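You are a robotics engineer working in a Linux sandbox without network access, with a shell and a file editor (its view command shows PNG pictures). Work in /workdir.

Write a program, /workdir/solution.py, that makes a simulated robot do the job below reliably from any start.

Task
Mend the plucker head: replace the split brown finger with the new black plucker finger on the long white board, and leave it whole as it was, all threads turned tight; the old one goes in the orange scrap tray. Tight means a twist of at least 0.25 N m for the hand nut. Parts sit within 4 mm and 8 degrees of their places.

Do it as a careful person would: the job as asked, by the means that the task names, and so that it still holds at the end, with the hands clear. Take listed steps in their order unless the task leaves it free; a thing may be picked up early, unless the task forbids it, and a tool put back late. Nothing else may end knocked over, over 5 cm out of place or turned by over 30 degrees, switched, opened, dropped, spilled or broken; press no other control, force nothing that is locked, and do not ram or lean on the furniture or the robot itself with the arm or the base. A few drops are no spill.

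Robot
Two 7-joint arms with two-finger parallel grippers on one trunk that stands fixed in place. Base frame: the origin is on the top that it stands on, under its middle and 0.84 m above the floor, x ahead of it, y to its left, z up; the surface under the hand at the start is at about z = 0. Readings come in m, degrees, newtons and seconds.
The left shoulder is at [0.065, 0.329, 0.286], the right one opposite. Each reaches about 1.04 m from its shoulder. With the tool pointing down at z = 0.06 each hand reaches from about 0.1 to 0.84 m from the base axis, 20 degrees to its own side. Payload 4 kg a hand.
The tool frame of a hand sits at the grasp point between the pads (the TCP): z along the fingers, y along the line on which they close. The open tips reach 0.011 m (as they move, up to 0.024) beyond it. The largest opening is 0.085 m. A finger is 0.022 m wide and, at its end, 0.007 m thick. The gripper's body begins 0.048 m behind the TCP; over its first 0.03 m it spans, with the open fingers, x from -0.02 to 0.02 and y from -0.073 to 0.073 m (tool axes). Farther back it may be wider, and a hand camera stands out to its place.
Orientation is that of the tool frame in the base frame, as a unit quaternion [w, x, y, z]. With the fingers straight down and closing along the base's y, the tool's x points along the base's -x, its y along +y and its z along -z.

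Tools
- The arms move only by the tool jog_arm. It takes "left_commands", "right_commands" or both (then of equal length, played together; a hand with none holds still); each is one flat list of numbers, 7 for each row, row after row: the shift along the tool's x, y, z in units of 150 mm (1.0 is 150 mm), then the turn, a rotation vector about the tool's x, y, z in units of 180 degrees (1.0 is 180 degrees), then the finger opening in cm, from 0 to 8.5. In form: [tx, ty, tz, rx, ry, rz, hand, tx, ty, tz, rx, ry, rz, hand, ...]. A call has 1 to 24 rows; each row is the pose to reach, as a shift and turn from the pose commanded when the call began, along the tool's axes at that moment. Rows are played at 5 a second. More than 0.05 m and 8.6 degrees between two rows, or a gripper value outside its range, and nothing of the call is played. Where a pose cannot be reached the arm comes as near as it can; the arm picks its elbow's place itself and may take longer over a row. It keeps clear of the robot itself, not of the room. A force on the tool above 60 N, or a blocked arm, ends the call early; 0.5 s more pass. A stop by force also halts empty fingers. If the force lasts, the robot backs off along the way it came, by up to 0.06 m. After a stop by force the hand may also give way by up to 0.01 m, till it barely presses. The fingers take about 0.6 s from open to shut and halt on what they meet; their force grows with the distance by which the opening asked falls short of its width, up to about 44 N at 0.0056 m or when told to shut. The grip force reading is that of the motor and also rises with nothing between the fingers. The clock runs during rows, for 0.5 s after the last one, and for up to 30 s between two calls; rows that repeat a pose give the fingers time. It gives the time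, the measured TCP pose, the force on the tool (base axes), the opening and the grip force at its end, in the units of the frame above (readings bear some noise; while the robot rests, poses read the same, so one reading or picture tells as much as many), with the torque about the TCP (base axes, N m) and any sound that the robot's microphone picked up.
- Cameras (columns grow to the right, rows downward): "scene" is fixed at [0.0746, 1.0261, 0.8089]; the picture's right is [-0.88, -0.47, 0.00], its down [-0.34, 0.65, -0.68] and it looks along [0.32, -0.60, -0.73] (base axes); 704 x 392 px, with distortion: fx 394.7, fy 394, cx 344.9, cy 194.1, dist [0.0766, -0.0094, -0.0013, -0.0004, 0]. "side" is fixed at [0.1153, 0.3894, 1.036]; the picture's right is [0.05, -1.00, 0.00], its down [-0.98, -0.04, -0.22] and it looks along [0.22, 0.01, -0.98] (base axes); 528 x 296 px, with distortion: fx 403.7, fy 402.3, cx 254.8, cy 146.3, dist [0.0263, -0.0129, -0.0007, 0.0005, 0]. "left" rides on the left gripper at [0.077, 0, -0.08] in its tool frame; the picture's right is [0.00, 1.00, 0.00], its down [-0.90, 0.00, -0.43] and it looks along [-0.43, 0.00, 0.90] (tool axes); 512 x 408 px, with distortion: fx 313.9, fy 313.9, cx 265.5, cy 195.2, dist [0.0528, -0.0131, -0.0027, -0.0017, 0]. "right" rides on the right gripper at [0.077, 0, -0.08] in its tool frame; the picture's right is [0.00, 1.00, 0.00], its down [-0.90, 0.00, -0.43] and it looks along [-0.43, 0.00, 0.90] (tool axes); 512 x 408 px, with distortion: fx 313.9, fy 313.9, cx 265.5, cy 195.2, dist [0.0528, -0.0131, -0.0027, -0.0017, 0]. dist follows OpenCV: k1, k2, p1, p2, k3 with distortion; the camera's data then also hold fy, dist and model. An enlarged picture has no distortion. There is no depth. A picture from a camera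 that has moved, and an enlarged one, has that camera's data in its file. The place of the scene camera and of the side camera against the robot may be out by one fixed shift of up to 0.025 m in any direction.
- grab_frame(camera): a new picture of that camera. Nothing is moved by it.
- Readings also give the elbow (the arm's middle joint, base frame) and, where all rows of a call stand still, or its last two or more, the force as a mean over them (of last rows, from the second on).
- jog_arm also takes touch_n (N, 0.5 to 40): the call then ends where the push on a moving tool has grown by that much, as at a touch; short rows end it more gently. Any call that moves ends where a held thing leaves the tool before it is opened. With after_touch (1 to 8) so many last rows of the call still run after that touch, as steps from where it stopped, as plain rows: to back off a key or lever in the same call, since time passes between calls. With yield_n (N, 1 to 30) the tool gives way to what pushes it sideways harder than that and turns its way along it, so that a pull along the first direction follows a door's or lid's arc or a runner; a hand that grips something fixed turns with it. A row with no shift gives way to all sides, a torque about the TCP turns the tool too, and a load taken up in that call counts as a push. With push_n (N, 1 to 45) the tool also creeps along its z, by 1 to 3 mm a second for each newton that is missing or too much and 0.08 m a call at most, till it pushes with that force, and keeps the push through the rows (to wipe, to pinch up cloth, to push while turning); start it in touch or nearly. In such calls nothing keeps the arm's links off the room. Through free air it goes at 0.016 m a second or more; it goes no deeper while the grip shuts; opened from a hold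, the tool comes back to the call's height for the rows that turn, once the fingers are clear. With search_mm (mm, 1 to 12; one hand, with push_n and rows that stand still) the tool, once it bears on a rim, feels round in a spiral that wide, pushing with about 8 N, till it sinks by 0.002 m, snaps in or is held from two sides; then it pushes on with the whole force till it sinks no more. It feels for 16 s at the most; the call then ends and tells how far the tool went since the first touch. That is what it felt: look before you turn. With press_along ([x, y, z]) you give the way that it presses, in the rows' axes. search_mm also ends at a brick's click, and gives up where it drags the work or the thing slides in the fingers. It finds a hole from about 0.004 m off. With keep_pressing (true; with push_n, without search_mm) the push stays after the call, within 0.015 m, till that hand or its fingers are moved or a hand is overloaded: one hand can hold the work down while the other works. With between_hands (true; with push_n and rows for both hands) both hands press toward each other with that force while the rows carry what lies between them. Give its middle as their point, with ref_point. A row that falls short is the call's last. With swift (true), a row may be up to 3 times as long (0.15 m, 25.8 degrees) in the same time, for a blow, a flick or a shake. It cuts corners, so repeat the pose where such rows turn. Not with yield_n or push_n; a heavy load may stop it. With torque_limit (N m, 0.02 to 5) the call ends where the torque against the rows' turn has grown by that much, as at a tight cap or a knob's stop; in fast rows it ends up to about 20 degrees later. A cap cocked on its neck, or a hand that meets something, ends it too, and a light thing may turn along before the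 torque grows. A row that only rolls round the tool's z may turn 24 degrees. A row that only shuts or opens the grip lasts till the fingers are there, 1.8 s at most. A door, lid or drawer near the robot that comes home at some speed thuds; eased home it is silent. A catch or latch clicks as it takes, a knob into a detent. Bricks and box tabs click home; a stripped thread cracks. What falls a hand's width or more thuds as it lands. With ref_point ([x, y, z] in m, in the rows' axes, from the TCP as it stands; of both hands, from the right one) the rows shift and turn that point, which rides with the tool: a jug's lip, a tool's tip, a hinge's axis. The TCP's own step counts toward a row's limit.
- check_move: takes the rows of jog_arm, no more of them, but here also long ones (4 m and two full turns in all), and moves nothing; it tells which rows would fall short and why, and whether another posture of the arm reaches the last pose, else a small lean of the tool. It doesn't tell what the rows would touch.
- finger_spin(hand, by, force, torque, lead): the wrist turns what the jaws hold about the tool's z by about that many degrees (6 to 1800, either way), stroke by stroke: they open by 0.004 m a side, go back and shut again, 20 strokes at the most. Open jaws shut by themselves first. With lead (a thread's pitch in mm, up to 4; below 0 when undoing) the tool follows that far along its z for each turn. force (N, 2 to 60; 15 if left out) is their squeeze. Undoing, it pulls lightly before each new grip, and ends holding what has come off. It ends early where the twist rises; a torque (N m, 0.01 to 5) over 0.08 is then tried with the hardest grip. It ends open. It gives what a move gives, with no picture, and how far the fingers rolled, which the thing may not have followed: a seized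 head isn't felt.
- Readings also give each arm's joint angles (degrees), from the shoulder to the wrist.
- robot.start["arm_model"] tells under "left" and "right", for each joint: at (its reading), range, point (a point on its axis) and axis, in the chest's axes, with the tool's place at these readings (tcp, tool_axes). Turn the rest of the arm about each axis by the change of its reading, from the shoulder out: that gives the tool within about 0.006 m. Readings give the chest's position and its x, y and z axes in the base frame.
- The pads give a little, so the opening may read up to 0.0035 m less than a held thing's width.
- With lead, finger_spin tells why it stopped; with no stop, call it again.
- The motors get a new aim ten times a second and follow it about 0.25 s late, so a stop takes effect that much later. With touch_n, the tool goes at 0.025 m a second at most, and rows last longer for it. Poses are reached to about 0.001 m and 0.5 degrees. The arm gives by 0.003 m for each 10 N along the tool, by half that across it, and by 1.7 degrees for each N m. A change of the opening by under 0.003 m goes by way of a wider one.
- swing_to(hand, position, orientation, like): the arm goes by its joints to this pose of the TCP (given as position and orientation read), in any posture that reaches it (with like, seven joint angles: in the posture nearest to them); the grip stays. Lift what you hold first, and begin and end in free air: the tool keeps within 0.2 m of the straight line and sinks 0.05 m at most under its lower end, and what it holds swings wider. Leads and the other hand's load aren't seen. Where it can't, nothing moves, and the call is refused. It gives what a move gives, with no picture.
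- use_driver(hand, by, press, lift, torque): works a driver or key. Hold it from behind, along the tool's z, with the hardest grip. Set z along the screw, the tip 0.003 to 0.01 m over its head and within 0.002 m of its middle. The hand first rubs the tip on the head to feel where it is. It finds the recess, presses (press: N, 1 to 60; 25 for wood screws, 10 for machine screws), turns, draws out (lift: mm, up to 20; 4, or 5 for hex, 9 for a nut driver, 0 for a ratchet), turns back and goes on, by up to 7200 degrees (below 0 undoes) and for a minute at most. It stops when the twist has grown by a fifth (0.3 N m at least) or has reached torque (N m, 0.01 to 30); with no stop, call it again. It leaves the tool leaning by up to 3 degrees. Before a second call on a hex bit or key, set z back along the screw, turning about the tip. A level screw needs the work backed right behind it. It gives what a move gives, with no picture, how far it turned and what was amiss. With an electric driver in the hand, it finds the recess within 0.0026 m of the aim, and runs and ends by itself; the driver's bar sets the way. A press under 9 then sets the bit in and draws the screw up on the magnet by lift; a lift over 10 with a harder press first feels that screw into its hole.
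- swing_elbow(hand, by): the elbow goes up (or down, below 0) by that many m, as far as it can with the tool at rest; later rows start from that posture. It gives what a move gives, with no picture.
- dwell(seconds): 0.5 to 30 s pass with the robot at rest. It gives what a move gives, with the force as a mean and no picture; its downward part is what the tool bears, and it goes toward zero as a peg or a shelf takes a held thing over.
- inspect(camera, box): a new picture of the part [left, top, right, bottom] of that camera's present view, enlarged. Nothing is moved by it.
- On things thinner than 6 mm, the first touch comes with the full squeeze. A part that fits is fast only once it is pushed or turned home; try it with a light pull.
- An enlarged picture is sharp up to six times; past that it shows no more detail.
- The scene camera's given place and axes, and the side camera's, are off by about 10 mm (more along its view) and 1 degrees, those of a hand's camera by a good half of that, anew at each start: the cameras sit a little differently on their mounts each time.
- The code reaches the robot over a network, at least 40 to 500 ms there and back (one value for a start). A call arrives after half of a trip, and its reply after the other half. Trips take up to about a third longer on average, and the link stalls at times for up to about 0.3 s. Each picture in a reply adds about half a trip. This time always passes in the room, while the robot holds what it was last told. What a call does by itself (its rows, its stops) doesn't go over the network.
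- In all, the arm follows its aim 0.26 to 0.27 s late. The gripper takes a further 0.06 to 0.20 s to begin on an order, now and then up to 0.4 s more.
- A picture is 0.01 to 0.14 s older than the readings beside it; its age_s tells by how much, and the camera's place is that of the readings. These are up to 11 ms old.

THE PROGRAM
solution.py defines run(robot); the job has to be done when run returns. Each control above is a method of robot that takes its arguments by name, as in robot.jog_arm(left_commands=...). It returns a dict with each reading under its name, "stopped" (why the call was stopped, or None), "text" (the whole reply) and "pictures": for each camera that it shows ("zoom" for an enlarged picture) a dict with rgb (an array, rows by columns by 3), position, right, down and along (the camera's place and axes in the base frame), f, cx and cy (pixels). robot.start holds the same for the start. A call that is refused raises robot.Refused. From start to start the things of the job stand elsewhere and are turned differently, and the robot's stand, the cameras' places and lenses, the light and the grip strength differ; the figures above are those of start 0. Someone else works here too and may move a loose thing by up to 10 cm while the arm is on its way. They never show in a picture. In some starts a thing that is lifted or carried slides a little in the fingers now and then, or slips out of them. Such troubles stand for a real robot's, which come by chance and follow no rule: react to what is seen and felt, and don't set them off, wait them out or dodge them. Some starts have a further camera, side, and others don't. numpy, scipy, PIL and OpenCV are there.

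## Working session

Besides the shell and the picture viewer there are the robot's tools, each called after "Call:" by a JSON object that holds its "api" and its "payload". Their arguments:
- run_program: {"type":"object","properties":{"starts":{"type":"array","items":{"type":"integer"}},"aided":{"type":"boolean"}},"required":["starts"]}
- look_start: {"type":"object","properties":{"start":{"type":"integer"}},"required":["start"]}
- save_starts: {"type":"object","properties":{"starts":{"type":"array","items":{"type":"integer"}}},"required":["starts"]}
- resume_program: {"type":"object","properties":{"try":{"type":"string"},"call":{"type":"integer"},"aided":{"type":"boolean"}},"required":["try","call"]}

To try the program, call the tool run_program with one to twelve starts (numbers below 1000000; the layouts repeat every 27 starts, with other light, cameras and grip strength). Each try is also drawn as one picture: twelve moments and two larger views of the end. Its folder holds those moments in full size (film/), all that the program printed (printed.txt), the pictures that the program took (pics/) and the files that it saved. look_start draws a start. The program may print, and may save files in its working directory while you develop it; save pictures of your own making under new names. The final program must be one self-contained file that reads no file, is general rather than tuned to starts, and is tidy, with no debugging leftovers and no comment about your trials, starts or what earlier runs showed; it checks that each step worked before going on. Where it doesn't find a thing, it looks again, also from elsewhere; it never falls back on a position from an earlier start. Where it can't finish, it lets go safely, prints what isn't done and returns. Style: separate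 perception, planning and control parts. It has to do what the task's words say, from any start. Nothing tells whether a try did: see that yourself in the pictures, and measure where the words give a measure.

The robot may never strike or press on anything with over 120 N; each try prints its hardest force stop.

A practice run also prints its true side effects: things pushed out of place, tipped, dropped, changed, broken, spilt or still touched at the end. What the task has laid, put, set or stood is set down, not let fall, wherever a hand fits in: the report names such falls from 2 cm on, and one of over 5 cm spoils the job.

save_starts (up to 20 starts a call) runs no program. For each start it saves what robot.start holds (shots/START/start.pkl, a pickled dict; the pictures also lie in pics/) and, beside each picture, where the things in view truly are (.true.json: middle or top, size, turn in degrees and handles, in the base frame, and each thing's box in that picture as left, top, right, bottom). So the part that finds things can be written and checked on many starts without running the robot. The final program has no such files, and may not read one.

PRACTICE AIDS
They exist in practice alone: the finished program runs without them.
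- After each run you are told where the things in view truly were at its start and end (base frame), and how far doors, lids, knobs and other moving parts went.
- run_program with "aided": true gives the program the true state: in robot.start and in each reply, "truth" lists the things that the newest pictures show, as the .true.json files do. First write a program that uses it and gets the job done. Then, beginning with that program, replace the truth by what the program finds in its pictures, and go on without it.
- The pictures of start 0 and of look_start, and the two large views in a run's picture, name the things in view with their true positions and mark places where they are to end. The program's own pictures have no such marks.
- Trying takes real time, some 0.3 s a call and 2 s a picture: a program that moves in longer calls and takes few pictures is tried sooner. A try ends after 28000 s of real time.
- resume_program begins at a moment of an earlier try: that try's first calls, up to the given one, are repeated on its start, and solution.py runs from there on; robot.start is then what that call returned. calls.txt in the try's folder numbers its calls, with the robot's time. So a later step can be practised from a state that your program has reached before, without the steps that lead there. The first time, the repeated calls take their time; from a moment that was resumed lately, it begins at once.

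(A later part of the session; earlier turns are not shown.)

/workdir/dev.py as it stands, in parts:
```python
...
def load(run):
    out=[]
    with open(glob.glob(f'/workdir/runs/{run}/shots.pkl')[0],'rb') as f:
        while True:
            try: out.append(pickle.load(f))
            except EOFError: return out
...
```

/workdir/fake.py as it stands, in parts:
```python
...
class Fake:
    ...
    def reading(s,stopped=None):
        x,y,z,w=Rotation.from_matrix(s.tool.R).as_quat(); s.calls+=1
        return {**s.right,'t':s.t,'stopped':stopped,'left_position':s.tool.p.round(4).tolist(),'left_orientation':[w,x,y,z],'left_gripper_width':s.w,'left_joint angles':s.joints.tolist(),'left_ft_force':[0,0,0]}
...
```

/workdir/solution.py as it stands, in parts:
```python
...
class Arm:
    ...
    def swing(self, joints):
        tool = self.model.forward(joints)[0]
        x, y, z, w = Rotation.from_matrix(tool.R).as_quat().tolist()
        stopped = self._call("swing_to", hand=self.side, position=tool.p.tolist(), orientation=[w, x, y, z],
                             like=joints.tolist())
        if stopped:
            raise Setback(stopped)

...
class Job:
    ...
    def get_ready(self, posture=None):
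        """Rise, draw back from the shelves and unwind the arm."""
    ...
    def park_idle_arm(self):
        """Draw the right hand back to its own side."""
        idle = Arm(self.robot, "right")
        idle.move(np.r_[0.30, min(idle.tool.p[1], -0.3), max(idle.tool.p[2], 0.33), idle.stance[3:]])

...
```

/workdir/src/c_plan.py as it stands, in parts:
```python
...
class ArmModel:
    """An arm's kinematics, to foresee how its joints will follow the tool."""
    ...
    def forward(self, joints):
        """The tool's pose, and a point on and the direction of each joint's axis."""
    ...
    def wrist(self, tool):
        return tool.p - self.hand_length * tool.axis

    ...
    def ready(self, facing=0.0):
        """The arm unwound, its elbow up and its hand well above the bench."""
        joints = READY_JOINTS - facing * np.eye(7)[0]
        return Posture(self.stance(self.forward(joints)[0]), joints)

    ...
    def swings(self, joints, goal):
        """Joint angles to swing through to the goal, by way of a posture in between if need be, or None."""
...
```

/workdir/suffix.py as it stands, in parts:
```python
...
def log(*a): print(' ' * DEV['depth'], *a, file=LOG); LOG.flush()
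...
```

```bash
cd /workdir; cat suffix.py; cat dev.py; cat tmp/sh.py
```

```text
# ---------------------------------------------------------------- development only
import pickle, time, traceback, functools
np.set_printoptions(suppress=True, precision=1, linewidth=250)
LOG = open('log.txt', 'w'); SHOTS = open('shots.pkl', 'wb'); DEV = dict(n=0, depth=0, truth=None, setbacks=0, calls=0)
NAMES = {'split brown finger': OLD, 'black plucker finger': NEW, 'hand nut': NUT, 'finger plate': PLATE, 'plucker hub': HUB}
def log(*a): print(' ' * DEV['depth'], *a, file=LOG); LOG.flush()
def fmt(x):
    if isinstance(x, Pose): return f'<{x.p*1000} t{x.tilt:.1f}>{bearing(x.axis):.0f} s{x.spin:.0f}>'
    if isinstance(x, Way): return ('READY ' if x.ready else '') + fmt(x.end.stance)
    if isinstance(x, Posture): return ''
    if isinstance(x, Tray): return f'tray {x.middle*1000} {x.depth(x.middle)*1000:.0f}'
    if isinstance(x, Shape): return x.name
    if isinstance(x, np.ndarray): return str(np.r_[x[:3] * 1000, x[3:]])
    if isinstance(x, (list, tuple)): return '[' + ', '.join(fmt(i) for i in x[:3]) + (f' ..{len(x)}]' if len(x) > 3 else ']')
    if isinstance(x, View): return f'v{x.n}'
    if isinstance(x, float): return f'{x:.4f}'
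    return str(x)[:40]
def true(part, near=None):
    c = [t for t in DEV['truth'] or [] if NAMES.get(t['name']) is part and 'centre' in t]
    if part is NEW:
        ring = [np.array([.37, .33]) + 0.068 * heading(22.5 + 45 * k)[:2] for k in range(8) if k != 3]
        c = [t for t in c if min(np.hypot(*(np.array(t['centre'][:2]) - r)) for r in ring) > 0.008 or t['centre'][2] > 0.07]
    return [(t['centre'], t['tilt'], t['yaw']) for t in c]
_call0 = Arm._call
def _call(self, tool, **a):
    DEV['calls'] += 1
    try: return _call0(self, tool, **a)
    finally:
        r = self.reading; k = self.side
        rows = len(a.get(k + '_commands', [])) // 7
        log('#%d' % DEV['calls'], tool, rows or '', {x: y for x, y in a.items() if x in ('touch_n', 'push_n', 'search_mm', 'by', 'torque', 'torque_limit')} or '', 't', r['t'], fmt(self.stance), 'w', self.width, 'F', r[k + '_ft_force'], 'J', self.joints.round().astype(int), (r['stopped'] or '')[:90])
Arm._call = _call
def picture(self):
    DEV['calls'] += 1
    r = self.robot.grab_frame(camera=self.side); DEV['truth'] = r.get('truth'); DEV['pic'] = r['pictures'][self.side]
    return DEV['pic']['rgb']
Arm.picture = picture
_look0 = Job.look
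def look(self):
    v = _look0(self); v.n = DEV['n']; DEV['n'] += 1; b = self.bench; pr = lambda p: p and (p.p, p.R)
    pickle.dump(dict(n=v.n, pic=DEV['pic'], p=v.tool.p, R=v.tool.R, w=self.arm.width, truth=DEV['truth'], mount=pr(self.camera.mount), hub=pr(b.hub), tray=b.tray and b.tray.cells,
                     parts={k.name: pr(p) for k, p in b.parts.items()}, load=self.arm.load and self.arm.load.name, grip=pr(self.grip)), SHOTS); SHOTS.flush()
    log('#%d' % DEV['calls'], 'LOOK', v.n); return v
Job.look = look
def traced(owner, name, after=None):
    f = getattr(owner, name) if owner else globals()[name]
    @functools.wraps(f)
    def g(*a, **k):
        args = [x for x in a if not isinstance(x, (Job, Arm, Planner, Bench, Camera))]
        if owner in (Job, Arm): log('>', name, *map(fmt, args))
        DEV['depth'] += 1; t = time.time()
        try: out = f(*a, **k)
        except Setback as e:
            log('SETBACK', e); raise
        finally: DEV['depth'] -= 1
        if owner not in (Job, Arm): log('=', name, *map(fmt, args), '->', fmt(out), f'({time.time() - t:.1f}s)')
        if after: after(out, *a)
        return out
    setattr(owner, name, g) if owner else globals().__setitem__(name, g)
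def fit_log(out, part, views, bench, *a, **k):
    log('  TRUE', true(part), 'match', [round(match(part, p, [Sight(v, part.colour, bench.things(but=[part])) for v in views]), 2) for p in out])
def grip_log(out, part, grip, view, bench): log('  TRUE', true(part), 'was', fmt(view.tool @ grip), 'now', out and fmt(view.tool @ out))
for n in 'get_ready look_over_bench find_head check_head locate grasp lift bring release set_down insert move_part recover take_stock'.split(): traced(Job, n)
for n in 'unscrew start_thread tighten feel_for_hole'.split(): traced(Arm, n)
for n in 'find_whole_head calibrate find_tray odd_sockets'.split(): traced(None, n)
traced(None, 'find_hub', lambda *a: log('  TRUE', true(HUB)))
traced(None, 'find_part', fit_log); traced(None, 'check_grip', grip_log)
traced(Planner, 'grasping')
_recover0 = Job.recover
class Enough(Exception): pass
def recover(self):
    DEV['setbacks'] += 1
    if DEV['setbacks'] > DEV_SETBACKS: raise Enough
    _recover0(self)
Job.recover = recover
DEV_SETBACKS = 8
_run0 = run
def run(robot):
    try: _run0(robot)
    except Enough: print('ENOUGH')
    except Exception:
        log(traceback.format_exc()); print(traceback.format_exc()[-500:])
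import pickle,glob,sys,time,os
for f in sorted(glob.glob(os.environ.get('SRC','/workdir/src')+'/[a-e]_*.py')): exec(compile(open(f).read(),f,'exec'))
np.set_printoptions(suppress=True,precision=2,linewidth=200)
def mkcam(d):
    return Camera(d['pic'],Pose(d['p'],d['R']))
def mkview(cam,d):
    return View(cam,d['pic']['rgb'],Pose(d['p'],d['R']),d.get('w',0.085))
def draw(v,items,scale=1):
    im=np.clip(v.image*200,0,255).astype(np.uint8); im=cv2.resize(im,None,fx=scale,fy=scale,interpolation=cv2.INTER_CUBIC)
    for pieces,col in items:
        for pc in pieces: cv2.polylines(im,[np.round(((v.outline(pc)+0.5)*scale-0.5)*8).astype(np.int32)],True,col,1,cv2.LINE_AA,3)
    return im
def pcs(shape,pose): return [pose.apply(p) for p in list(shape.pieces)+list(shape.holes)]
def classimg(v):
    im=np.full((*v.camera.size,3),170,np.uint8)
    for k,c in dict(bare=(255,255,255),finger=(0,150,0),black=(0,0,0),blue=(0,0,255),red=(255,0,0),brown=(120,80,0),orange=(255,160,0)).items(): im[v.classes[k]]=c
    im[v.classes['brown']&v.classes['black']]=(200,0,200)
    im[~v.open]=im[~v.open]//2+np.array([0,100,100],np.uint8)
    return im
def sheet(ims,c,name='tmp/a.png'):
    ims=[cv2.resize(i,ims[0].shape[1::-1]) for i in ims]
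    while len(ims)%c: ims.append(ims[0]*0)
    cv2.imwrite(name,np.vstack([np.hstack(ims[i:i+c]) for i in range(0,len(ims),c)])[:,:,::-1])
NAMES={'split brown finger':OLD,'black plucker finger':NEW,'hand nut':NUT,'finger plate':PLATE,'plucker hub':HUB}
def truth_of(tr,part):
    c=[t for t in tr if NAMES.get(t['name']) is part]
    if part is NEW:
        hub=np.array([0.37,0.33]); ring=[hub+0.068*heading(22.5+45*k)[:2] for k in range(8) if k!=3]
        c=[t for t in c if min(np.hypot(*(np.array(t['centre'][:2])-r)) for r in ring)>0.012]
    return c[0] if c else None
BYNAME={p.name:p for p in (OLD,NEW,NUT,PLATE)}
def load(run):
    out=[]
    with open(glob.glob(f'/workdir/runs/{run}/shots.pkl')[0],'rb') as f:
        while True:
            try: out.append(pickle.load(f))
            except EOFError: return out
def views_of(S,idx,mount_from=None):
    cam=mkcam(S[0]); cam.mount=Pose(*S[max(idx) if mount_from is None else mount_from]['mount'])
    return [mkview(cam,S[i]) for i in idx]
def tray_of(t):
    if t is None: return None
    if not isinstance(t,tuple): return Tray(t)
    patch=(np.abs(Pose(*t).inverse().apply(np.dstack([GRID,GRID[...,0]*0]))[...,:2])<[.085,.065]).all(-1); return Tray(depths(patch)[patch])
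def bench_of(d):
    pp=lambda x: x and Pose(*x)
    return Bench(hub=pp(d['hub']),tray=tray_of(d['tray']),parts={BYNAME[k]:pp(v) for k,v in d['parts'].items()})
# sh.py run first last [cols] : contact sheet of left pictures of a clean run
import sys,glob,cv2,numpy as np,json,os
run,a,b=sys.argv[1],int(sys.argv[2]),int(sys.argv[3]); c=int(sys.argv[4]) if len(sys.argv)>4 else 4
fs=[f for f in sorted(glob.glob(f'/workdir/runs/{run}/pics/*_left.png')) if a<=int(os.path.basename(f)[:3])<=b]
ims=[]
for f in fs:
    im=cv2.imread(f); d=json.load(open(f[:-3]+'json')); cv2.putText(im,os.path.basename(f)[:3],(5,25),0,.9,(0,0,255),2); ims.append(im); print(os.path.basename(f),np.round(d['position'],3),np.round(d['along'],2))
while len(ims)%c: ims.append(ims[0]*0)
cv2.imwrite('/workdir/tmp/a.png',np.vstack([np.hstack(ims[i:i+c]) for i in range(0,len(ims),c)]))
```

```bash
cd /workdir; for s in 119 146 153 126; do echo == $s; grep -v 'LOOK\|TRUE\|= find' runs/028_start$s/log.txt | grep -B6 -A4 'was blocked; the commanded pose is now' | grep '#' | cut -c1-200; done; grep -n 'swing_to' runs/028_start92/calls.txt | head -12; sed -n 70,78p runs/028_start92/calls.txt | cut -c1-400
```

```text
== 119
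     #38 jog_arm 2  t 99.0 [ 529.8  168.1  140.    -0.7  -31.9 -181.4] w 0.0173 F [0.8, -0.5, 0.2] J [ 44  26  23 123  43   5 114] 
     #39 jog_arm 3  t 100.5 [ 473.1  166.9  219.7   -0.9  -32.  -181.4] w 0.0173 F [0.1, -0.6, 0.3] J [ 47   9  17 125  36  21 120] 
     #40 swing_to   t 103.9 [ 448.   251.5  227.7   13.6  -10.6 -129.2] w 0.0173 F [0.9, 0.5, 0.2] J [ 34  14  12 110  18  54  97] stopped (left hand): the arm was blocked; the commanded pose is now t
   #41 jog_arm 3 {'touch_n': 10} t 105.3 [ 444.1  251.3  232.5   13.8  -10.3 -129.6] w 0.0173 F [-0.3, -0.2, -0.7] J [ 34  13  11 109  17  55  97] 
   #42 jog_arm 1  t 106.4 [ 444.6  251.4  233.4   13.9  -10.4 -129.7] w 0.0173 F [-0.5, 0.4, -0.1] J [ 34  13  11 109  18  55  97] 
== 146
     #43 jog_arm 2  t 99.1 [ 528.3  165.7  139.8   -0.6  -31.9 -181.4] w 0.0175 F [0.1, 0.1, 0.2] J [ 45  26  22 123  47   5 109] 
     #44 jog_arm 3  t 100.4 [ 475.1  166.7  220.2   -0.5  -32.  -181.4] w 0.0175 F [0.2, -0.4, -0.4] J [ 41  10  10 124  39  23 117] 
     #45 swing_to   t 103.5 [ 465.1  247.3  231.2   13.9  -15.1 -138.5] w 0.0175 F [0.3, -0.2, -0.6] J [ 33  13   9 110  22  50 101] stopped (left hand): the arm was blocked; the commanded pose is now
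   #46 jog_arm 3 {'touch_n': 10} t 104.8 [ 460.5  247.8  235.6   13.9  -14.6 -138.7] w 0.0175 F [-0.1, -0.4, -0.6] J [ 32  13   8 110  22  52 102] 
   #47 jog_arm 1  t 105.7 [ 460.5  248.   235.7   14.   -14.6 -138.7] w 0.0175 F [0.0, 0.0, -0.3] J [ 33  13   8 110  22  52 102] 
== 153
     #39 jog_arm 2  t 107.7 [ 530.7  179.9  138.7    7.2  -31.4 -167. ] w 0.0227 F [0.1, 0.5, 0.2] J [ 53  28  30 121  38  12 102] 
     #40 jog_arm 3  t 109.3 [ 469.8  180.6  218.7    7.2  -31.4 -167. ] w 0.0227 F [0.6, -0.3, -0.1] J [ 63  12  31 123  37  28 103] 
     #41 swing_to   t 112.5 [ 446.8  259.   221.    15.8   -9.4 -121.7] w 0.0174 F [-1.4, 0.2, -1.0] J [ 42  16  21 110  16  54  92] stopped (left hand): the arm was blocked; the commanded pose is now
   #42 jog_arm 3 {'touch_n': 10} t 114.0 [ 442.8  261.   223.2   16.1   -8.7 -121.8] w 0.0174 F [0.2, 0.2, 0.4] J [ 42  15  21 109  16  55  92] 
   #43 jog_arm 1  t 115.2 [ 442.9  261.   223.2   16.3   -8.7 -121.8] w 0.0174 F [-0.7, 0.6, 0.0] J [ 42  15  21 109  16  55  92] 
== 126
3:3 12.9 s swing_to
34:34 86.0 s swing_to
50:50 123.2 s swing_to
55:55 135.1 s swing_to
63:63 159.5 s swing_to
74:74 181.9 s swing_to
79:79 194.8 s swing_to
89:89 215.6 s swing_to
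99:99 235.9 s swing_to
135:135 311.0 s swing_to
151:151 356.7 s swing_to
160:160 382.0 s swing_to
70 174.3 s jog_arm
71 174.8 s grab_frame
72 176.9 s jog_arm
73 178.6 s jog_arm
74 181.9 s swing_to
75 183.5 s jog_arm
76 184.8 s jog_arm
77 185.4 s grab_frame
78 188.4 s jog_arm
```

```bash
cd /workdir; cat tmp/sw.py; cat tmp/t2.py; ls runs/028_start92; cat runs/028_start92/printed.txt
```

```text
exec(open('dev.py').read())
import re
np.set_printoptions(precision=0)
m=ArmModel(pickle.load(open('shots/0/start.pkl','rb')),'left')
def gaps(j):
    tool,p,_=m.forward(j); w=m.wrist(tool)
    return np.array([w[0]-wrist_limit(w[1]),shelf_gap(np.linspace(p[3],w,4)[:2]),shelf_gap(np.linspace(w,tool.p,7)[:4]),shelf_gap(tool.apply(hand_points(.085))),tool.p[2],tool.p[0]])*1000
print('hit',gaps(np.array([-31,12,6,105,-9,57,-42.])))
seen=[]
for run in sorted(glob.glob(f'runs/{sys.argv[1]}')):
    prev=None
    for l in open(run+'/log.txt'):
        x=re.search(r'#(\d+) (\w+) .* J \[(.*?)\]',l)
        if not x: continue
        j=np.array(x[3].split(),float)
        if x[2]=='swing_to':
            G=np.array([gaps(q) for q in np.linspace(prev,j,15)])
            if G[:,0].max()>-5 or G[:,1].min()<80 or G[:,2].min()<50: print(run,x[1],prev,j,G[:,0].max().round(),G[:,1:5].min(0),G[:,5].max().round())
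        prev=j
exec(open('dev.py').read())
import re
np.set_printoptions(precision=0)
m=ArmModel(pickle.load(open('shots/0/start.pkl','rb')),'left')
cases=[(np.array([49.6, 47.2, 110.5, 131.6, 158.1, -50.6, -47.3]),m.ready(f).joints) for f in (0,14,-25,45)]
for run in sorted(glob.glob('runs/01[789]*')):
    prev=None
    if not os.path.exists(run+'/log.txt'): continue
    for l in open(run+'/log.txt'):
        x=re.search(r'#(\d+) (\w+) .* J \[(.*?)\]',l)
        if not x: continue
        j=np.array(x[3].split(),float)
        if x[2]=='swing_to' and abs(j[3]-130)<3 and abs(j[5]-40)<3: cases.append((prev,j))
        prev=j
from collections import Counter
c=Counter(); seen=[]
for a,b in cases:
    if any(np.abs(a-p).max()<4 and np.abs(b-q).max()<4 for p,q in seen): continue
    seen.append((a,b)); t=time.time(); r=m.swings(a,b); c[r and len(r)]+=1
    if not r or len(r)>1: print(a,b,m.forward(a)[0].p*1000,r and r[0]-(a+b)/2,round(time.time()-t,2))
print(c)
calls.txt
film
film.png
log.txt
pics
printed.txt
shots.pkl
solution.py
Putting the new finger aside.
Setback: stopped (left hand): the arm was blocked; the commanded pose is now the measured one.
Putting the new finger aside.
Setback: the jaws did not close on the new finger as they should.
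Putting the new finger aside.
Setback: the jaws did not close on the new finger as they should.
Putting the new finger aside.
Setback: the new finger slipped out of the jaws.
Putting the new finger aside.
Putting the new finger aside.
Putting the hand nut aside.
Putting the finger plate aside.
Putting the split finger in its place.
Putting the new finger in its place.
Putting the finger plate in its place.
Setback: the finger plate is not where it was.
Putting the finger plate in its place.
Putting the hand nut in its place.
The plucker head is mended.
```

```bash
cd /workdir; cat > tmp/t3.py <<'E'
exec(open('dev.py').read())
np.set_printoptions(precision=0)
m=ArmModel(pickle.load(open('shots/0/start.pkl','rb')),'left')
print(m.range, m.hand_length, m.shoulder*1000)
for a,h in [([25,10,-8,124,46,25,110],[18,13,-8,110,24,54,94]),([47,9,17,125,36,21,120],[34,14,12,110,18,54,97]),([41,10,10,124,39,23,117],[33,13,9,110,22,50,101]),([63,12,31,123,37,28,103],[42,16,21,110,16,54,92]),([20,6,-10,117,23,55,90],None)]:
    a=np.array(a,float); b=m.ready(69.3).joints
    r=m.swings(a,b); print(a,r)
    for j in np.linspace(a,b,8): 
        t,p,_=m.forward(j); print('    ',j,t.p*1000,round(t.tilt),m.wrist(t)*1000)
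    if h: t,p,_=m.forward(np.array(h,float)); print('hit',t.p*1000,m.wrist(t)*1000)
E
python3 tmp/t3.py
```

```text
[[-175.  175.]
 [-126.  126.]
 [-175.  175.]
 [   2.  145.]
 [-175.  175.]
 [-117.  117.]
 [-175.  175.]] 0.30950016155084636 [ 65. 329. 286.]
[ 25.  10.  -8. 124.  46.  25. 110.] [array([-69., -12.,   0., 130.,   0.,  40.,   0.])]
     [ 25.  10.  -8. 124.  46.  25. 110.] [476. 170. 220.] 148 [311. 172. 482.]
     [ 12.   7.  -7. 125.  39.  27.  94.] [483. 282. 229.] 149 [329. 243. 494.]
     [ -2.   4.  -6. 126.  33.  29.  79.] [461. 384. 236.] 151 [328. 313. 506.]
     [-15.   1.  -5. 127.  26.  31.  63.] [417. 470. 242.] 153 [309. 377. 516.]
     [-29.  -3.  -3. 127.  20.  34.  47.] [359. 535. 247.] 155 [276. 431. 526.]
     [-42.  -6.  -2. 128.  13.  36.  31.] [294. 579. 252.] 156 [232. 472. 535.]
     [-56.  -9.  -1. 129.   7.  38.  16.] [229. 605. 257.] 158 [181. 497. 543.]
     [-69. -12.   0. 130.   0.  40.   0.] [169. 616. 263.] 158 [128. 507. 550.]
hit [449. 252. 231.] [383. 181. 525.]
[ 47.   9.  17. 125.  36.  21. 120.] [array([-69., -12.,   0., 130.,   0.,  40.,   0.])]
     [ 47.   9.  17. 125.  36.  21. 120.] [475. 165. 223.] 147 [309. 173. 484.]
     [ 30.   6.  15. 126.  31.  24. 103.] [483. 276. 229.] 149 [328. 246. 495.]
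     [ 14.   3.  12. 126.  26.  26.  86.] [464. 377. 235.] 151 [327. 318. 506.]
     [ -3.   0.  10. 127.  21.  29.  69.] [422. 464. 241.] 153 [307. 384. 517.]
     [-19.  -3.   7. 128.  15.  32.  51.] [365. 531. 246.] 155 [272. 437. 526.]
     [-36.  -6.   5. 129.  10.  35.  34.] [300. 578. 252.] 156 [227. 476. 535.]
     [-53.  -9.   2. 129.   5.  37.  17.] [233. 605. 257.] 157 [178. 499. 543.]
     [-69. -12.   0. 130.   0.  40.   0.] [169. 616. 263.] 158 [128. 507. 550.]
hit [444. 258. 224.] [391. 180. 519.]
[ 41.  10.  10. 124.  39.  23. 117.] [array([-69., -12.,   0., 130.,   0.,  40.,   0.])]
     [ 41.  10.  10. 124.  39.  23. 117.] [477. 168. 219.] 148 [313. 168. 482.]
     [ 25.   7.   9. 125.  33.  25. 100.] [485. 279. 227.] 150 [333. 243. 494.]
     [  9.   4.   7. 126.  28.  28.  84.] [464. 380. 234.] 151 [331. 316. 506.]
     [ -6.   1.   6. 127.  22.  30.  67.] [421. 466. 240.] 153 [311. 382. 516.]
     [-22.  -3.   4. 127.  17.  33.  50.] [364. 532. 246.] 155 [275. 436. 526.]
     [-38.  -6.   3. 128.  11.  35.  33.] [299. 578. 251.] 156 [230. 476. 535.]
     [-54.  -9.   1. 129.   6.  38.  17.] [232. 605. 257.] 158 [179. 499. 543.]
     [-69. -12.   0. 130.   0.  40.   0.] [169. 616. 263.] 158 [128. 507. 550.]
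hit [468. 244. 235.] [384. 174. 525.]
[ 63.  12.  31. 123.  37.  28. 103.] [array([-69., -12.,   0., 130.,   0.,  40.,   0.])]
     [ 63.  12.  31. 123.  37.  28. 103.] [471. 177. 220.] 147 [308. 143. 481.]
     [ 44.   9.  27. 124.  32.  30.  88.] [476. 283. 222.] 151 [337. 224. 492.]
     [ 25.   5.  22. 125.  26.  31.  74.] [455. 380. 226.] 154 [340. 305. 503.]
     [  6.   2.  18. 126.  21.  33.  59.] [414. 462. 231.] 156 [320. 379. 514.]
     [-13.  -2.  13. 127.  16.  35.  44.] [360. 527. 238.] 158 [282. 438. 524.]
     [-32.  -5.   9. 128.  11.  37.  29.] [297. 573. 246.] 158 [233. 479. 534.]
     [-50.  -9.   4. 129.   5.  38.  15.] [233. 602. 255.] 158 [179. 502. 542.]
     [-69. -12.   0. 130.   0.  40.   0.] [169. 616. 263.] 158 [128. 507. 550.]
hit [442. 258. 216.] [395. 170. 509.]
[ 20.   6. -10. 117.  23.  55.  90.] [array([-69., -12.,   0., 130.,   0.,  40.,   0.])]
     [ 20.   6. -10. 117.  23.  55.  90.] [392. 251. 239.] 162 [326. 180. 533.]
     [  7.   3.  -9. 119.  20.  53.  77.] [393. 320. 241.] 164 [338. 252. 538.]
     [ -6.   1.  -7. 121.  16.  51.  64.] [381. 387. 243.] 165 [332. 321. 542.]
     [-18.  -2.  -6. 123.  13.  49.  51.] [357. 449. 246.] 165 [310. 384. 545.]
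     [-31.  -4.  -4. 124.  10.  46.  39.] [323. 504. 249.] 164 [275. 435. 547.]
     [-44.  -7.  -3. 126.   7.  44.  26.] [279. 551. 253.] 163 [230. 474. 549.]
     [-57.  -9.  -1. 128.   3.  42.  13.] [227. 589. 258.] 161 [180. 498. 550.]
     [-69. -12.   0. 130.   0.  40.   0.] [169. 616. 263.] 158 [128. 507. 550.]
```

```bash
cd /workdir; cat > tmp/t4.py <<'E'
exec(open('dev.py').read())
import re
np.set_printoptions(precision=0)
m=ArmModel(pickle.load(open('shots/0/start.pkl','rb')),'left')
rows=[]
for run in sorted(glob.glob('runs/0*')):
    prev=None
    if not os.path.exists(run+'/log.txt'): continue
    for l in open(run+'/log.txt'):
        x=re.search(r'#(\d+) (\w+) .* t ([\d.]+) .* w ([\d.]+) .* J \[(.*?)\](.*)',l)
        if not x: continue
        j=np.array(x[5].split(),float); t=float(x[3]); n=int(x[1])
        if x[2]=='swing_to' and prev is not None and n==prev[2]+1 and not x[6].strip():
            a=prev[0]; d=np.abs(j-a).max()
            arc=np.array([m.forward(q)[0].p for q in np.linspace(a,j,15)]); ch=np.linspace(arc[0],arc[-1],15)
            rows.append((t-prev[1]-1-0.047*d,run[5:],n,a,j,d,np.linalg.norm(arc-ch,axis=1).max()*1000,np.linalg.norm(arc[0]-arc[-1])*1000,float(x[4])))
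        prev=(j,t,n)
print(len(rows), np.percentile([r[0] for r in rows],[5,25,50,75,90,95,99]).round(2).tolist())
for r in sorted(rows,key=lambda r:-r[0])[:40]: print('%.1f %s #%d'%r[:3],r[3],r[4],'d %.0f dev %.0f len %.0f w %.3f'%r[5:])
print('longest')
for r in sorted(rows,key=lambda r:-r[7])[:25]: print('%.1f %s #%d'%r[:3],r[3],r[4],'d %.0f dev %.0f len %.0f w %.3f'%r[5:])
E
python3 tmp/t4.py
```

```text
559 [-0.44, -0.15, 0.06, 0.32, 0.5, 0.65, 0.86]
5.0 017_start52 #47 [  63.   55.  126.  127.  -42.   92. -166.] [ 34. -12.   0. 130.   0.  40.   0.] d 166 dev 114 len 180 w 0.040
1.3 028_start126 #359 [ -56.   26.   36.  128. -100.   59.  141.] [-31. -12.   0. 130.   0.  40.   1.] d 140 dev 124 len 284 w 0.017
1.2 028_start92 #79 [ 20.   6. -10. 117.  23.  55.  90.] [-69. -12.   0. 130.   0.  40.   0.] d 90 dev 75 len 427 w 0.017
1.1 028_start92 #489 [-39.   9.   3. 114.  -1.  56.  50.] [  0. -12.   0. 130.   0.  40.   0.] d 50 dev 22 len 232 w 0.045
0.9 028_start94 #287 [-79.  21. -97. 124.  24.  61. 142.] [ -1. -12.  -1. 130.   0.  40.   1.] d 141 dev 50 len 70 w 0.062
0.9 028_start146 #103 [  9. -17.  57. 126.   3.  42.  18.] [  2. -12.   1. 130.   1.  40.  -1.] d 56 dev 31 len 261 w 0.085
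0.9 015_start25 #108 [-19.  24.  68. 106. -50.  63.  86.] [  0. -12.   0. 130.   0.  40.   0.] d 86 dev 57 len 398 w 0.085
0.8 017_start27 #215 [-39. -65. -40. 130. -50.  85.  29.] [  0. -12.   0. 130.   0.  40.   0.] d 53 dev 63 len 315 w 0.085
0.8 028_start119 #45 [ 37.   6.   9. 117.  20.  55.  90.] [-65. -12.   1. 130.   0.  40.   0.] d 102 dev 70 len 413 w 0.017
0.8 015_start19 #32 [-34. -44.  13. 142.  -8.  63.  43.] [ -1. -12.  -1. 130.   0.  40.   0.] d 43 dev 42 len 194 w 0.085
0.8 028_start92 #3 [ -16.   -1.   22.   95.    0.   85. -142.] [  2. -12.   2. 130.   0.  40.  -1.] d 141 dev 25 len 232 w 0.085
0.8 028_start146 #50 [ 36.   6.   6. 118.  24.  52.  94.] [-69. -12.   1. 130.   1.  40.  -1.] d 105 dev 81 len 444 w 0.018
0.8 019_start67 #300 [-11.   1.   4. 125.  -3.  46.  18.] [  0. -12.   0. 130.   0.  40.   0.] d 18 dev 3 len 83 w 0.085
0.7 028_start94 #3 [  -9.   -7.    6.  105.    1.   82. -165.] [  1. -12.   1. 130.   0.  40.   0.] d 165 dev 11 len 127 w 0.085
0.7 028_start153 #143 [-83. -72. -80.  99. -25.  96.  93.] [ -1. -12.   0. 130.   0.  40.   0.] d 93 dev 145 len 183 w 0.025
0.7 015_start19 #63 [-32. -44.  13. 143.  -7.  62.  42.] [ -1. -12.  -1. 130.   0.  40.   0.] d 42 dev 41 len 196 w 0.085
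0.7 017_start38 #324 [  88.   25.    8.  123.   57.   65. -144.] [  2. -12.   2. 130.   1.  40.  -2.] d 142 dev 56 len 250 w 0.027
0.7 017_start38 #161 [ -54.   26.   38.  129. -100.   59.  140.] [ -1. -12.  -1. 130.   0.  40.   0.] d 140 dev 140 len 436 w 0.028
0.7 015_start19 #94 [-29. -45.  13. 142.  -5.  62.  38.] [ -1. -12.  -1. 130.   0.  40.   0.] d 38 dev 38 len 196 w 0.085
0.7 017_start38 #287 [  91.   26.   -6.  118.   42.   79. -153.] [  0. -12.   0. 130.   0.  40.   0.] d 153 dev 38 len 277 w 0.040
0.7 017_start38 #3 [  86.   21.  131.  103.  -16.   90. -134.] [  1. -12.   0. 130.   0.  40.   0.] d 134 dev 77 len 145 w 0.085
0.7 019_start72 #384 [-10.   0.   4. 124.  -3.  49.  17.] [  0. -12.   0. 130.   0.  40.   0.] d 17 dev 2 len 73 w 0.085
0.7 028_start94 #156 [ -44.   23.  -12.  130.  105.   47. -131.] [  1. -12.   1. 130.   0.  40.  -1.] d 130 dev 45 len 431 w 0.028
0.7 019_start67 #3 [ -15.   -7.    2.  102.    0.   84. -163.] [  2. -12.   2. 130.   1.  40.  -1.] d 162 dev 12 len 138 w 0.086
0.7 017_start38 #208 [ 26.  10.  -6. 124.  45.  24. 111.] [  0. -12.   0. 130.   0.  40.   0.] d 111 dev 39 len 198 w 0.029
0.7 028_start119 #408 [-79.  22. -98. 124.  25.  61. 139.] [  0. -12.   0. 130.   0.  40.   0.] d 139 dev 52 len 68 w 0.062
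0.6 028_start92 #358 [  64.   10.    1.  119.   21.   66. -134.] [  1. -12.   1. 130.   0.  40.  -1.] d 133 dev 23 len 208 w 0.026
0.6 028_start153 #3 [ 98. -46.  52. 106.  36. 104. 133.] [  0. -12.   0. 130.   0.  40.   0.] d 133 dev 70 len 125 w 0.085
0.6 019_start58 #295 [-10.   1.   3. 125.  -3.  46.  16.] [  0. -12.   0. 130.   0.  40.   0.] d 16 dev 2 len 75 w 0.085
0.6 017_start44 #297 [-31.  -4.  26. 129.   0.  47.  14.] [  0. -12.   0. 130.   0.  40.   0.] d 31 dev 36 len 279 w 0.085
0.6 028_start119 #3 [ -16.   -7.    1.  102.    0.   86. -163.] [  1. -12.   1. 130.   0.  40.   0.] d 163 dev 13 len 142 w 0.085
0.6 028_start119 #277 [ -46.   23.  -16.  130.  104.   48. -130.] [  0. -12.   0. 130.   1.  40.  -1.] d 129 dev 44 len 418 w 0.027
0.6 028_start153 #509 [-76.  26. -99. 124.  28.  63. 142.] [  0. -12.  -1. 130.   0.  40.   0.] d 142 dev 58 len 70 w 0.059
0.6 017_start44 #224 [ 11.  18. -42. 110.  32.  55.  91.] [-17. -12.   0. 130.   0.  40.   0.] d 91 dev 35 len 319 w 0.017
0.6 016_start11 #23 [ 28.   1.  53. 125. -13.  61. -48.] [  1. -12.   0. 130.   1.  40.  -1.] d 53 dev 13 len 87 w 0.085
0.6 028_start153 #285 [-75.  35.  21. 104. -71.  75. 136.] [  0. -12.   0. 130.   0.  40.   0.] d 136 dev 97 len 448 w 0.028
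0.6 017_start34 #267 [-77.  26. -99. 125.  29.  63. 152.] [ -1. -12.  -1. 130.   0.  40.   1.] d 151 dev 58 len 77 w 0.062
0.6 017_start27 #49 [  61.   58.  128.  128.  -43.   96. -167.] [  1. -12.   1. 130.   1.  40.  -1.] d 166 dev 129 len 73 w 0.012
0.6 028_start97 #346 [-10.   1.   3. 125.  -3.  46.  15.] [  0. -12.   0. 130.   0.  40.   0.] d 15 dev 2 len 75 w 0.085
0.6 028_start92 #537 [ -48.   23.  -18.  130.  104.   50. -130.] [  0. -12.   0. 130.   0.  40.   0.] d 130 dev 46 len 427 w 0.028
longest
-0.6 028_start126 #73 [ 89.  20.  67. 123.   4.  24. -44.] [-71. -12.  -1. 130.   0.  40.   0.] d 160 dev 120 len 536 w 0.017
-0.3 016_start7 #173 [-40.  28.  36.  92. -21.  58.  23.] [ -2. -12.  -2. 130.   0.  40.   0.] d 40 dev 80 len 463 w 0.085
-0.3 016_start0 #172 [-48.  26.  24.  92. -14.  57.  18.] [ -1. -12.  -1. 130.   0.  40.   0.] d 47 dev 82 len 460 w 0.085
0.4 028_start90 #144 [-77.  35.  18. 104. -70.  74. 137.] [ -2. -12.  -2. 130.  -1.  40.   1.] d 136 dev 96 len 448 w 0.029
0.6 028_start153 #285 [-75.  35.  21. 104. -71.  75. 136.] [  0. -12.   0. 130.   0.  40.   0.] d 136 dev 97 len 448 w 0.028
0.6 028_start95 #144 [-77.  35.  17. 104. -70.  73. 136.] [ -2. -12.  -2. 130.  -1.  40.   1.] d 135 dev 97 len 448 w 0.028
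0.8 028_start146 #50 [ 36.   6.   6. 118.  24.  52.  94.] [-69. -12.   1. 130.   1.  40.  -1.] d 105 dev 81 len 444 w 0.018
0.3 019_start58 #139 [ -55.   26.   37.  129. -101.   59.  141.] [ -1. -12.  -1. 130.  -1.  40.   1.] d 140 dev 142 len 443 w 0.028
0.4 028_start97 #147 [-79.  36.  14. 103. -69.  72. 136.] [ -1. -12.   0. 130.   0.  40.   1.] d 135 dev 95 len 442 w 0.027
0.3 019_start57 #140 [ -53.   27.   40.  129. -100.   61.  141.] [  0. -12.  -1. 130.   0.  40.   0.] d 141 dev 142 len 441 w 0.028
0.5 017_start44 #134 [ -49.   28.   46.  130. -101.   64.  141.] [ -2. -12.  -2. 130.  -1.  40.   2.] d 139 dev 144 len 439 w 0.011
0.4 017_start41 #142 [ -55.   26.   38.  129. -100.   60.  141.] [ -1. -12.  -1. 130.   0.  40.   0.] d 141 dev 141 len 439 w 0.028
0.4 019_start66 #134 [ -52.   27.   42.  129. -100.   62.  141.] [  0. -12.   0. 130.   0.  40.   0.] d 141 dev 142 len 439 w 0.028
0.5 019_start60 #137 [ -54.   27.   39.  129. -101.   61.  141.] [ -3. -12.  -2. 130.  -1.  40.   1.] d 140 dev 143 len 438 w 0.028
0.5 019_start65 #227 [-55.  26.  37. 128. -99.  59. 140.] [ -2. -12.  -1. 130.  -1.  40.   1.] d 139 dev 137 len 437 w 0.027
0.2 017_start45 #135 [ -56.   26.   36.  129. -100.   59.  141.] [ -1. -12.  -1. 130.   0.  40.   0.] d 141 dev 140 len 436 w 0.028
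0.5 017_start34 #141 [ -53.   27.   40.  129. -100.   61.  141.] [  0. -12.   0. 130.   0.  40.   0.] d 141 dev 141 len 436 w 0.028
0.4 019_start62 #143 [ -53.   27.   40.  129. -100.   61.  140.] [  0. -12.   0. 130.   0.  40.   0.] d 140 dev 141 len 436 w 0.028
0.4 017_start52 #135 [ -55.   26.   38.  129. -100.   61.  141.] [ -1. -12.  -1. 130.   0.  40.   0.] d 141 dev 142 len 436 w 0.027
0.7 017_start38 #161 [ -54.   26.   38.  129. -100.   59.  140.] [ -1. -12.  -1. 130.   0.  40.   0.] d 140 dev 140 len 436 w 0.028
0.3 017_start28 #139 [-54.  25.  38. 129. -99.  59. 140.] [ -2. -12.  -2. 130.  -1.  40.   1.] d 139 dev 137 len 436 w 0.029
0.3 019_start72 #231 [ -52.   27.   40.  129. -101.   61.  140.] [  0. -12.   0. 130.   0.  40.   0.] d 140 dev 143 len 435 w 0.028
0.4 017_start46 #133 [ -53.   27.   39.  129. -100.   61.  140.] [ -2. -12.  -2. 130.  -1.  40.   1.] d 139 dev 140 len 434 w 0.029
0.4 028_start146 #410 [-77.  35.  17. 105. -70.  73. 136.] [ -1. -12.   0. 130.   0.  40.   1.] d 135 dev 94 len 433 w 0.026
0.4 017_start53 #140 [ -52.   27.   41.  129. -100.   62.  141.] [ -1. -12.  -1. 130.   0.  40.   0.] d 141 dev 142 len 433 w 0.028
```

```bash
cd /workdir; cat build.sh; cat > tmp/exp1.py <<'E'


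def run(robot):
    np.set_printoptions(suppress=True, precision=0)
    job = Job(robot); arm = job.arm
    job.park_idle_arm(); job.get_ready()
    def sw(j, tag=''):
        j = np.array(j, float); a = arm.joints; t = arm.reading['t']
        try: arm.swing(j)
        except Setback as e: print('   !!', str(e)[:100])
        print(tag, a, '->', arm.joints, 'extra %.1f' % (arm.reading['t'] - t - 1 - 0.047 * np.abs(arm.joints - a).max()))
    A = np.array([25, 10, -8, 124, 46, 25, 110.]); G = np.array([-69, -12, 0, 130, 0, 40, 0.]); e = np.eye(7)[0]
    sw(A - 45 * e); sw(G - 45 * e, 'offset')
    sw(G + 69 * e); sw(A)
    for j in np.linspace(A, G, 4)[1:]: sw(j, 'hop')
    sw(G + 69 * e); sw(A); sw(G + 30 * e, 'shorter')
    sw(G + 69 * e); sw(A); sw(G, 'same')
E
./build.sh tmp/exp1.py; tail -5 solution.py
```

```text
#!/bin/bash
cd /workdir; cat src/[a-e]_*.py "$@" > solution.py; python3 -m py_compile solution.py && wc -l solution.py
1648 solution.py
    sw(A - 45 * e); sw(G - 45 * e, 'offset')
    sw(G + 69 * e); sw(A)
    for j in np.linspace(A, G, 4)[1:]: sw(j, 'hop')
    sw(G + 69 * e); sw(A); sw(G + 30 * e, 'shorter')
    sw(G + 69 * e); sw(A); sw(G, 'same')
```

Call:
{"api": "run_program", "payload": {"starts": [92], "aided": true}}

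```text
start 92: the program ran to its end; ended at 83 s after 16 calls; force stops 0; side effects: none; picture: runs/029_start92/film.png
truly, at the start (base frame, m): black plucker finger middle [0.396, 0.267, 0.064], turned -90.0 degrees; black plucker finger middle [0.433, 0.304, 0.064], turned -90.0 degrees; black plucker finger middle [0.433, 0.356, 0.064], turned -90.0 degrees; black plucker finger middle [0.396, 0.393, 0.064], turned -90.0 degrees; black plucker finger middle [0.344, 0.393, 0.064], turned -90.0 degrees; black plucker finger middle [0.537, 0.167, 0.01], turned -99.0 degrees; black plucker finger middle [0.307, 0.304, 0.064], turned -90.0 degrees; black plucker finger middle [0.344, 0.267, 0.064], turned -90.0 degrees; finger plate middle [0.37, 0.33, 0.069], turned -90.0 degrees; hand nut middle [0.37, 0.33, 0.1], turned -90.0 degrees; split brown finger middle [0.307, 0.356, 0.064], turned -90.0 degrees; plucker scrap top [0.34, 0.77, 0.018], turned -90.0 degrees; food box middle [0.58, 0.0, 0.52], turned -90.0 degrees; spray bottle trigger middle [0.613, 0.07, 0.225], turned to -0.0 degrees (shut 0.0, open 20.0); lid middle [0.58, 0.0, 0.549], turned -90.0 degrees; spice jar middle [0.58, 0.37, 0.54], turned -90.0 degrees
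truly, at the end (base frame, m): black plucker finger middle [0.396, 0.267, 0.064], turned -90.0 degrees; black plucker finger middle [0.433, 0.304, 0.064], turned -90.0 degrees; black plucker finger middle [0.433, 0.356, 0.064], turned -90.0 degrees; black plucker finger middle [0.396, 0.393, 0.064], turned -90.0 degrees; black plucker finger middle [0.344, 0.393, 0.064], turned -90.0 degrees; black plucker finger middle [0.537, 0.167, 0.01], turned -99.0 degrees; black plucker finger middle [0.307, 0.304, 0.064], turned -90.0 degrees; black plucker finger middle [0.344, 0.267, 0.064], turned -90.0 degrees; finger plate middle [0.37, 0.33, 0.069], turned -90.0 degrees; hand nut middle [0.37, 0.33, 0.1], turned -90.0 degrees; split brown finger middle [0.307, 0.356, 0.064], turned -90.0 degrees; plucker scrap top [0.34, 0.77, 0.018], turned -90.0 degrees; orange scrap tray middle [0.34, 0.77, 0.032], turned -90.0 degrees; long white board middle [0.33, 0.47, 0.014], turned -90.0 degrees; steel pan middle [0.32, -0.27, 0.05], turned -90.0 degrees; tomato middle [0.27, -0.27, 0.029], turned 80.0 degrees
truly, parts that move: spray bottle trigger turns from 0 (shut) to 20 (open) degrees: -0 at the start, -0 to -0 on the way, -0 at the end
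 [  2. -12.   1. 130.   1.  40.  -1.] -> [-20.  10.  -8. 124.  46.  25. 110.] extra 0.5
offset [-20.  10.  -8. 124.  46.  25. 110.] -> [-110.  -12.    3.  130.    1.   40.   -1.] extra 0.6
 [-110.  -12.    3.  130.    1.   40.   -1.] -> [ -0. -12.  -0. 130.  -0.  40.   0.] extra -0.1
 [ -0. -12.  -0. 130.  -0.  40.   0.] -> [ 24.  10.  -9. 124.  47.  25. 109.] extra 0.6
hop [ 24.  10.  -9. 124.  47.  25. 109.] -> [  0.   2.   2. 126.  30.  29.  74.] extra 0.4
hop [  0.   2.   2. 126.  30.  29.  74.] -> [-33.  -5.   2. 128.  16.  35.  35.] extra 0.3
hop [-33.  -5.   2. 128.  16.  35.  35.] -> [-70. -12.  -1. 130.  -0.  40.   0.] extra 0.5
 [-70. -12.  -1. 130.  -0.  40.   0.] -> [ -0. -12.  -0. 130.  -0.  40.   1.] extra 0.0
 [ -0. -12.  -0. 130.  -0.  40.   1.] -> [ 24.  10. -10. 124.  47.  25. 109.] extra 0.6
shorter [ 24.  10. -10. 124.  47.  25. 109.] -> [-36. -12.   2. 130.   1.  40.  -1.] extra 0.4
 [-36. -12.   2. 130.   1.  40.  -1.] -> [ -0. -12.  -1. 130.   0.  40.  -1.] extra 0.2
 [ -0. -12.  -1. 130.   0.  40.  -1.] -> [ 23.  10. -10. 124.  47.  25. 109.] extra 0.5
same [ 23.  10. -10. 124.  47.  25. 109.] -> [-68. -12.   0. 130.   0.  40.  -0.] extra 0.5
```

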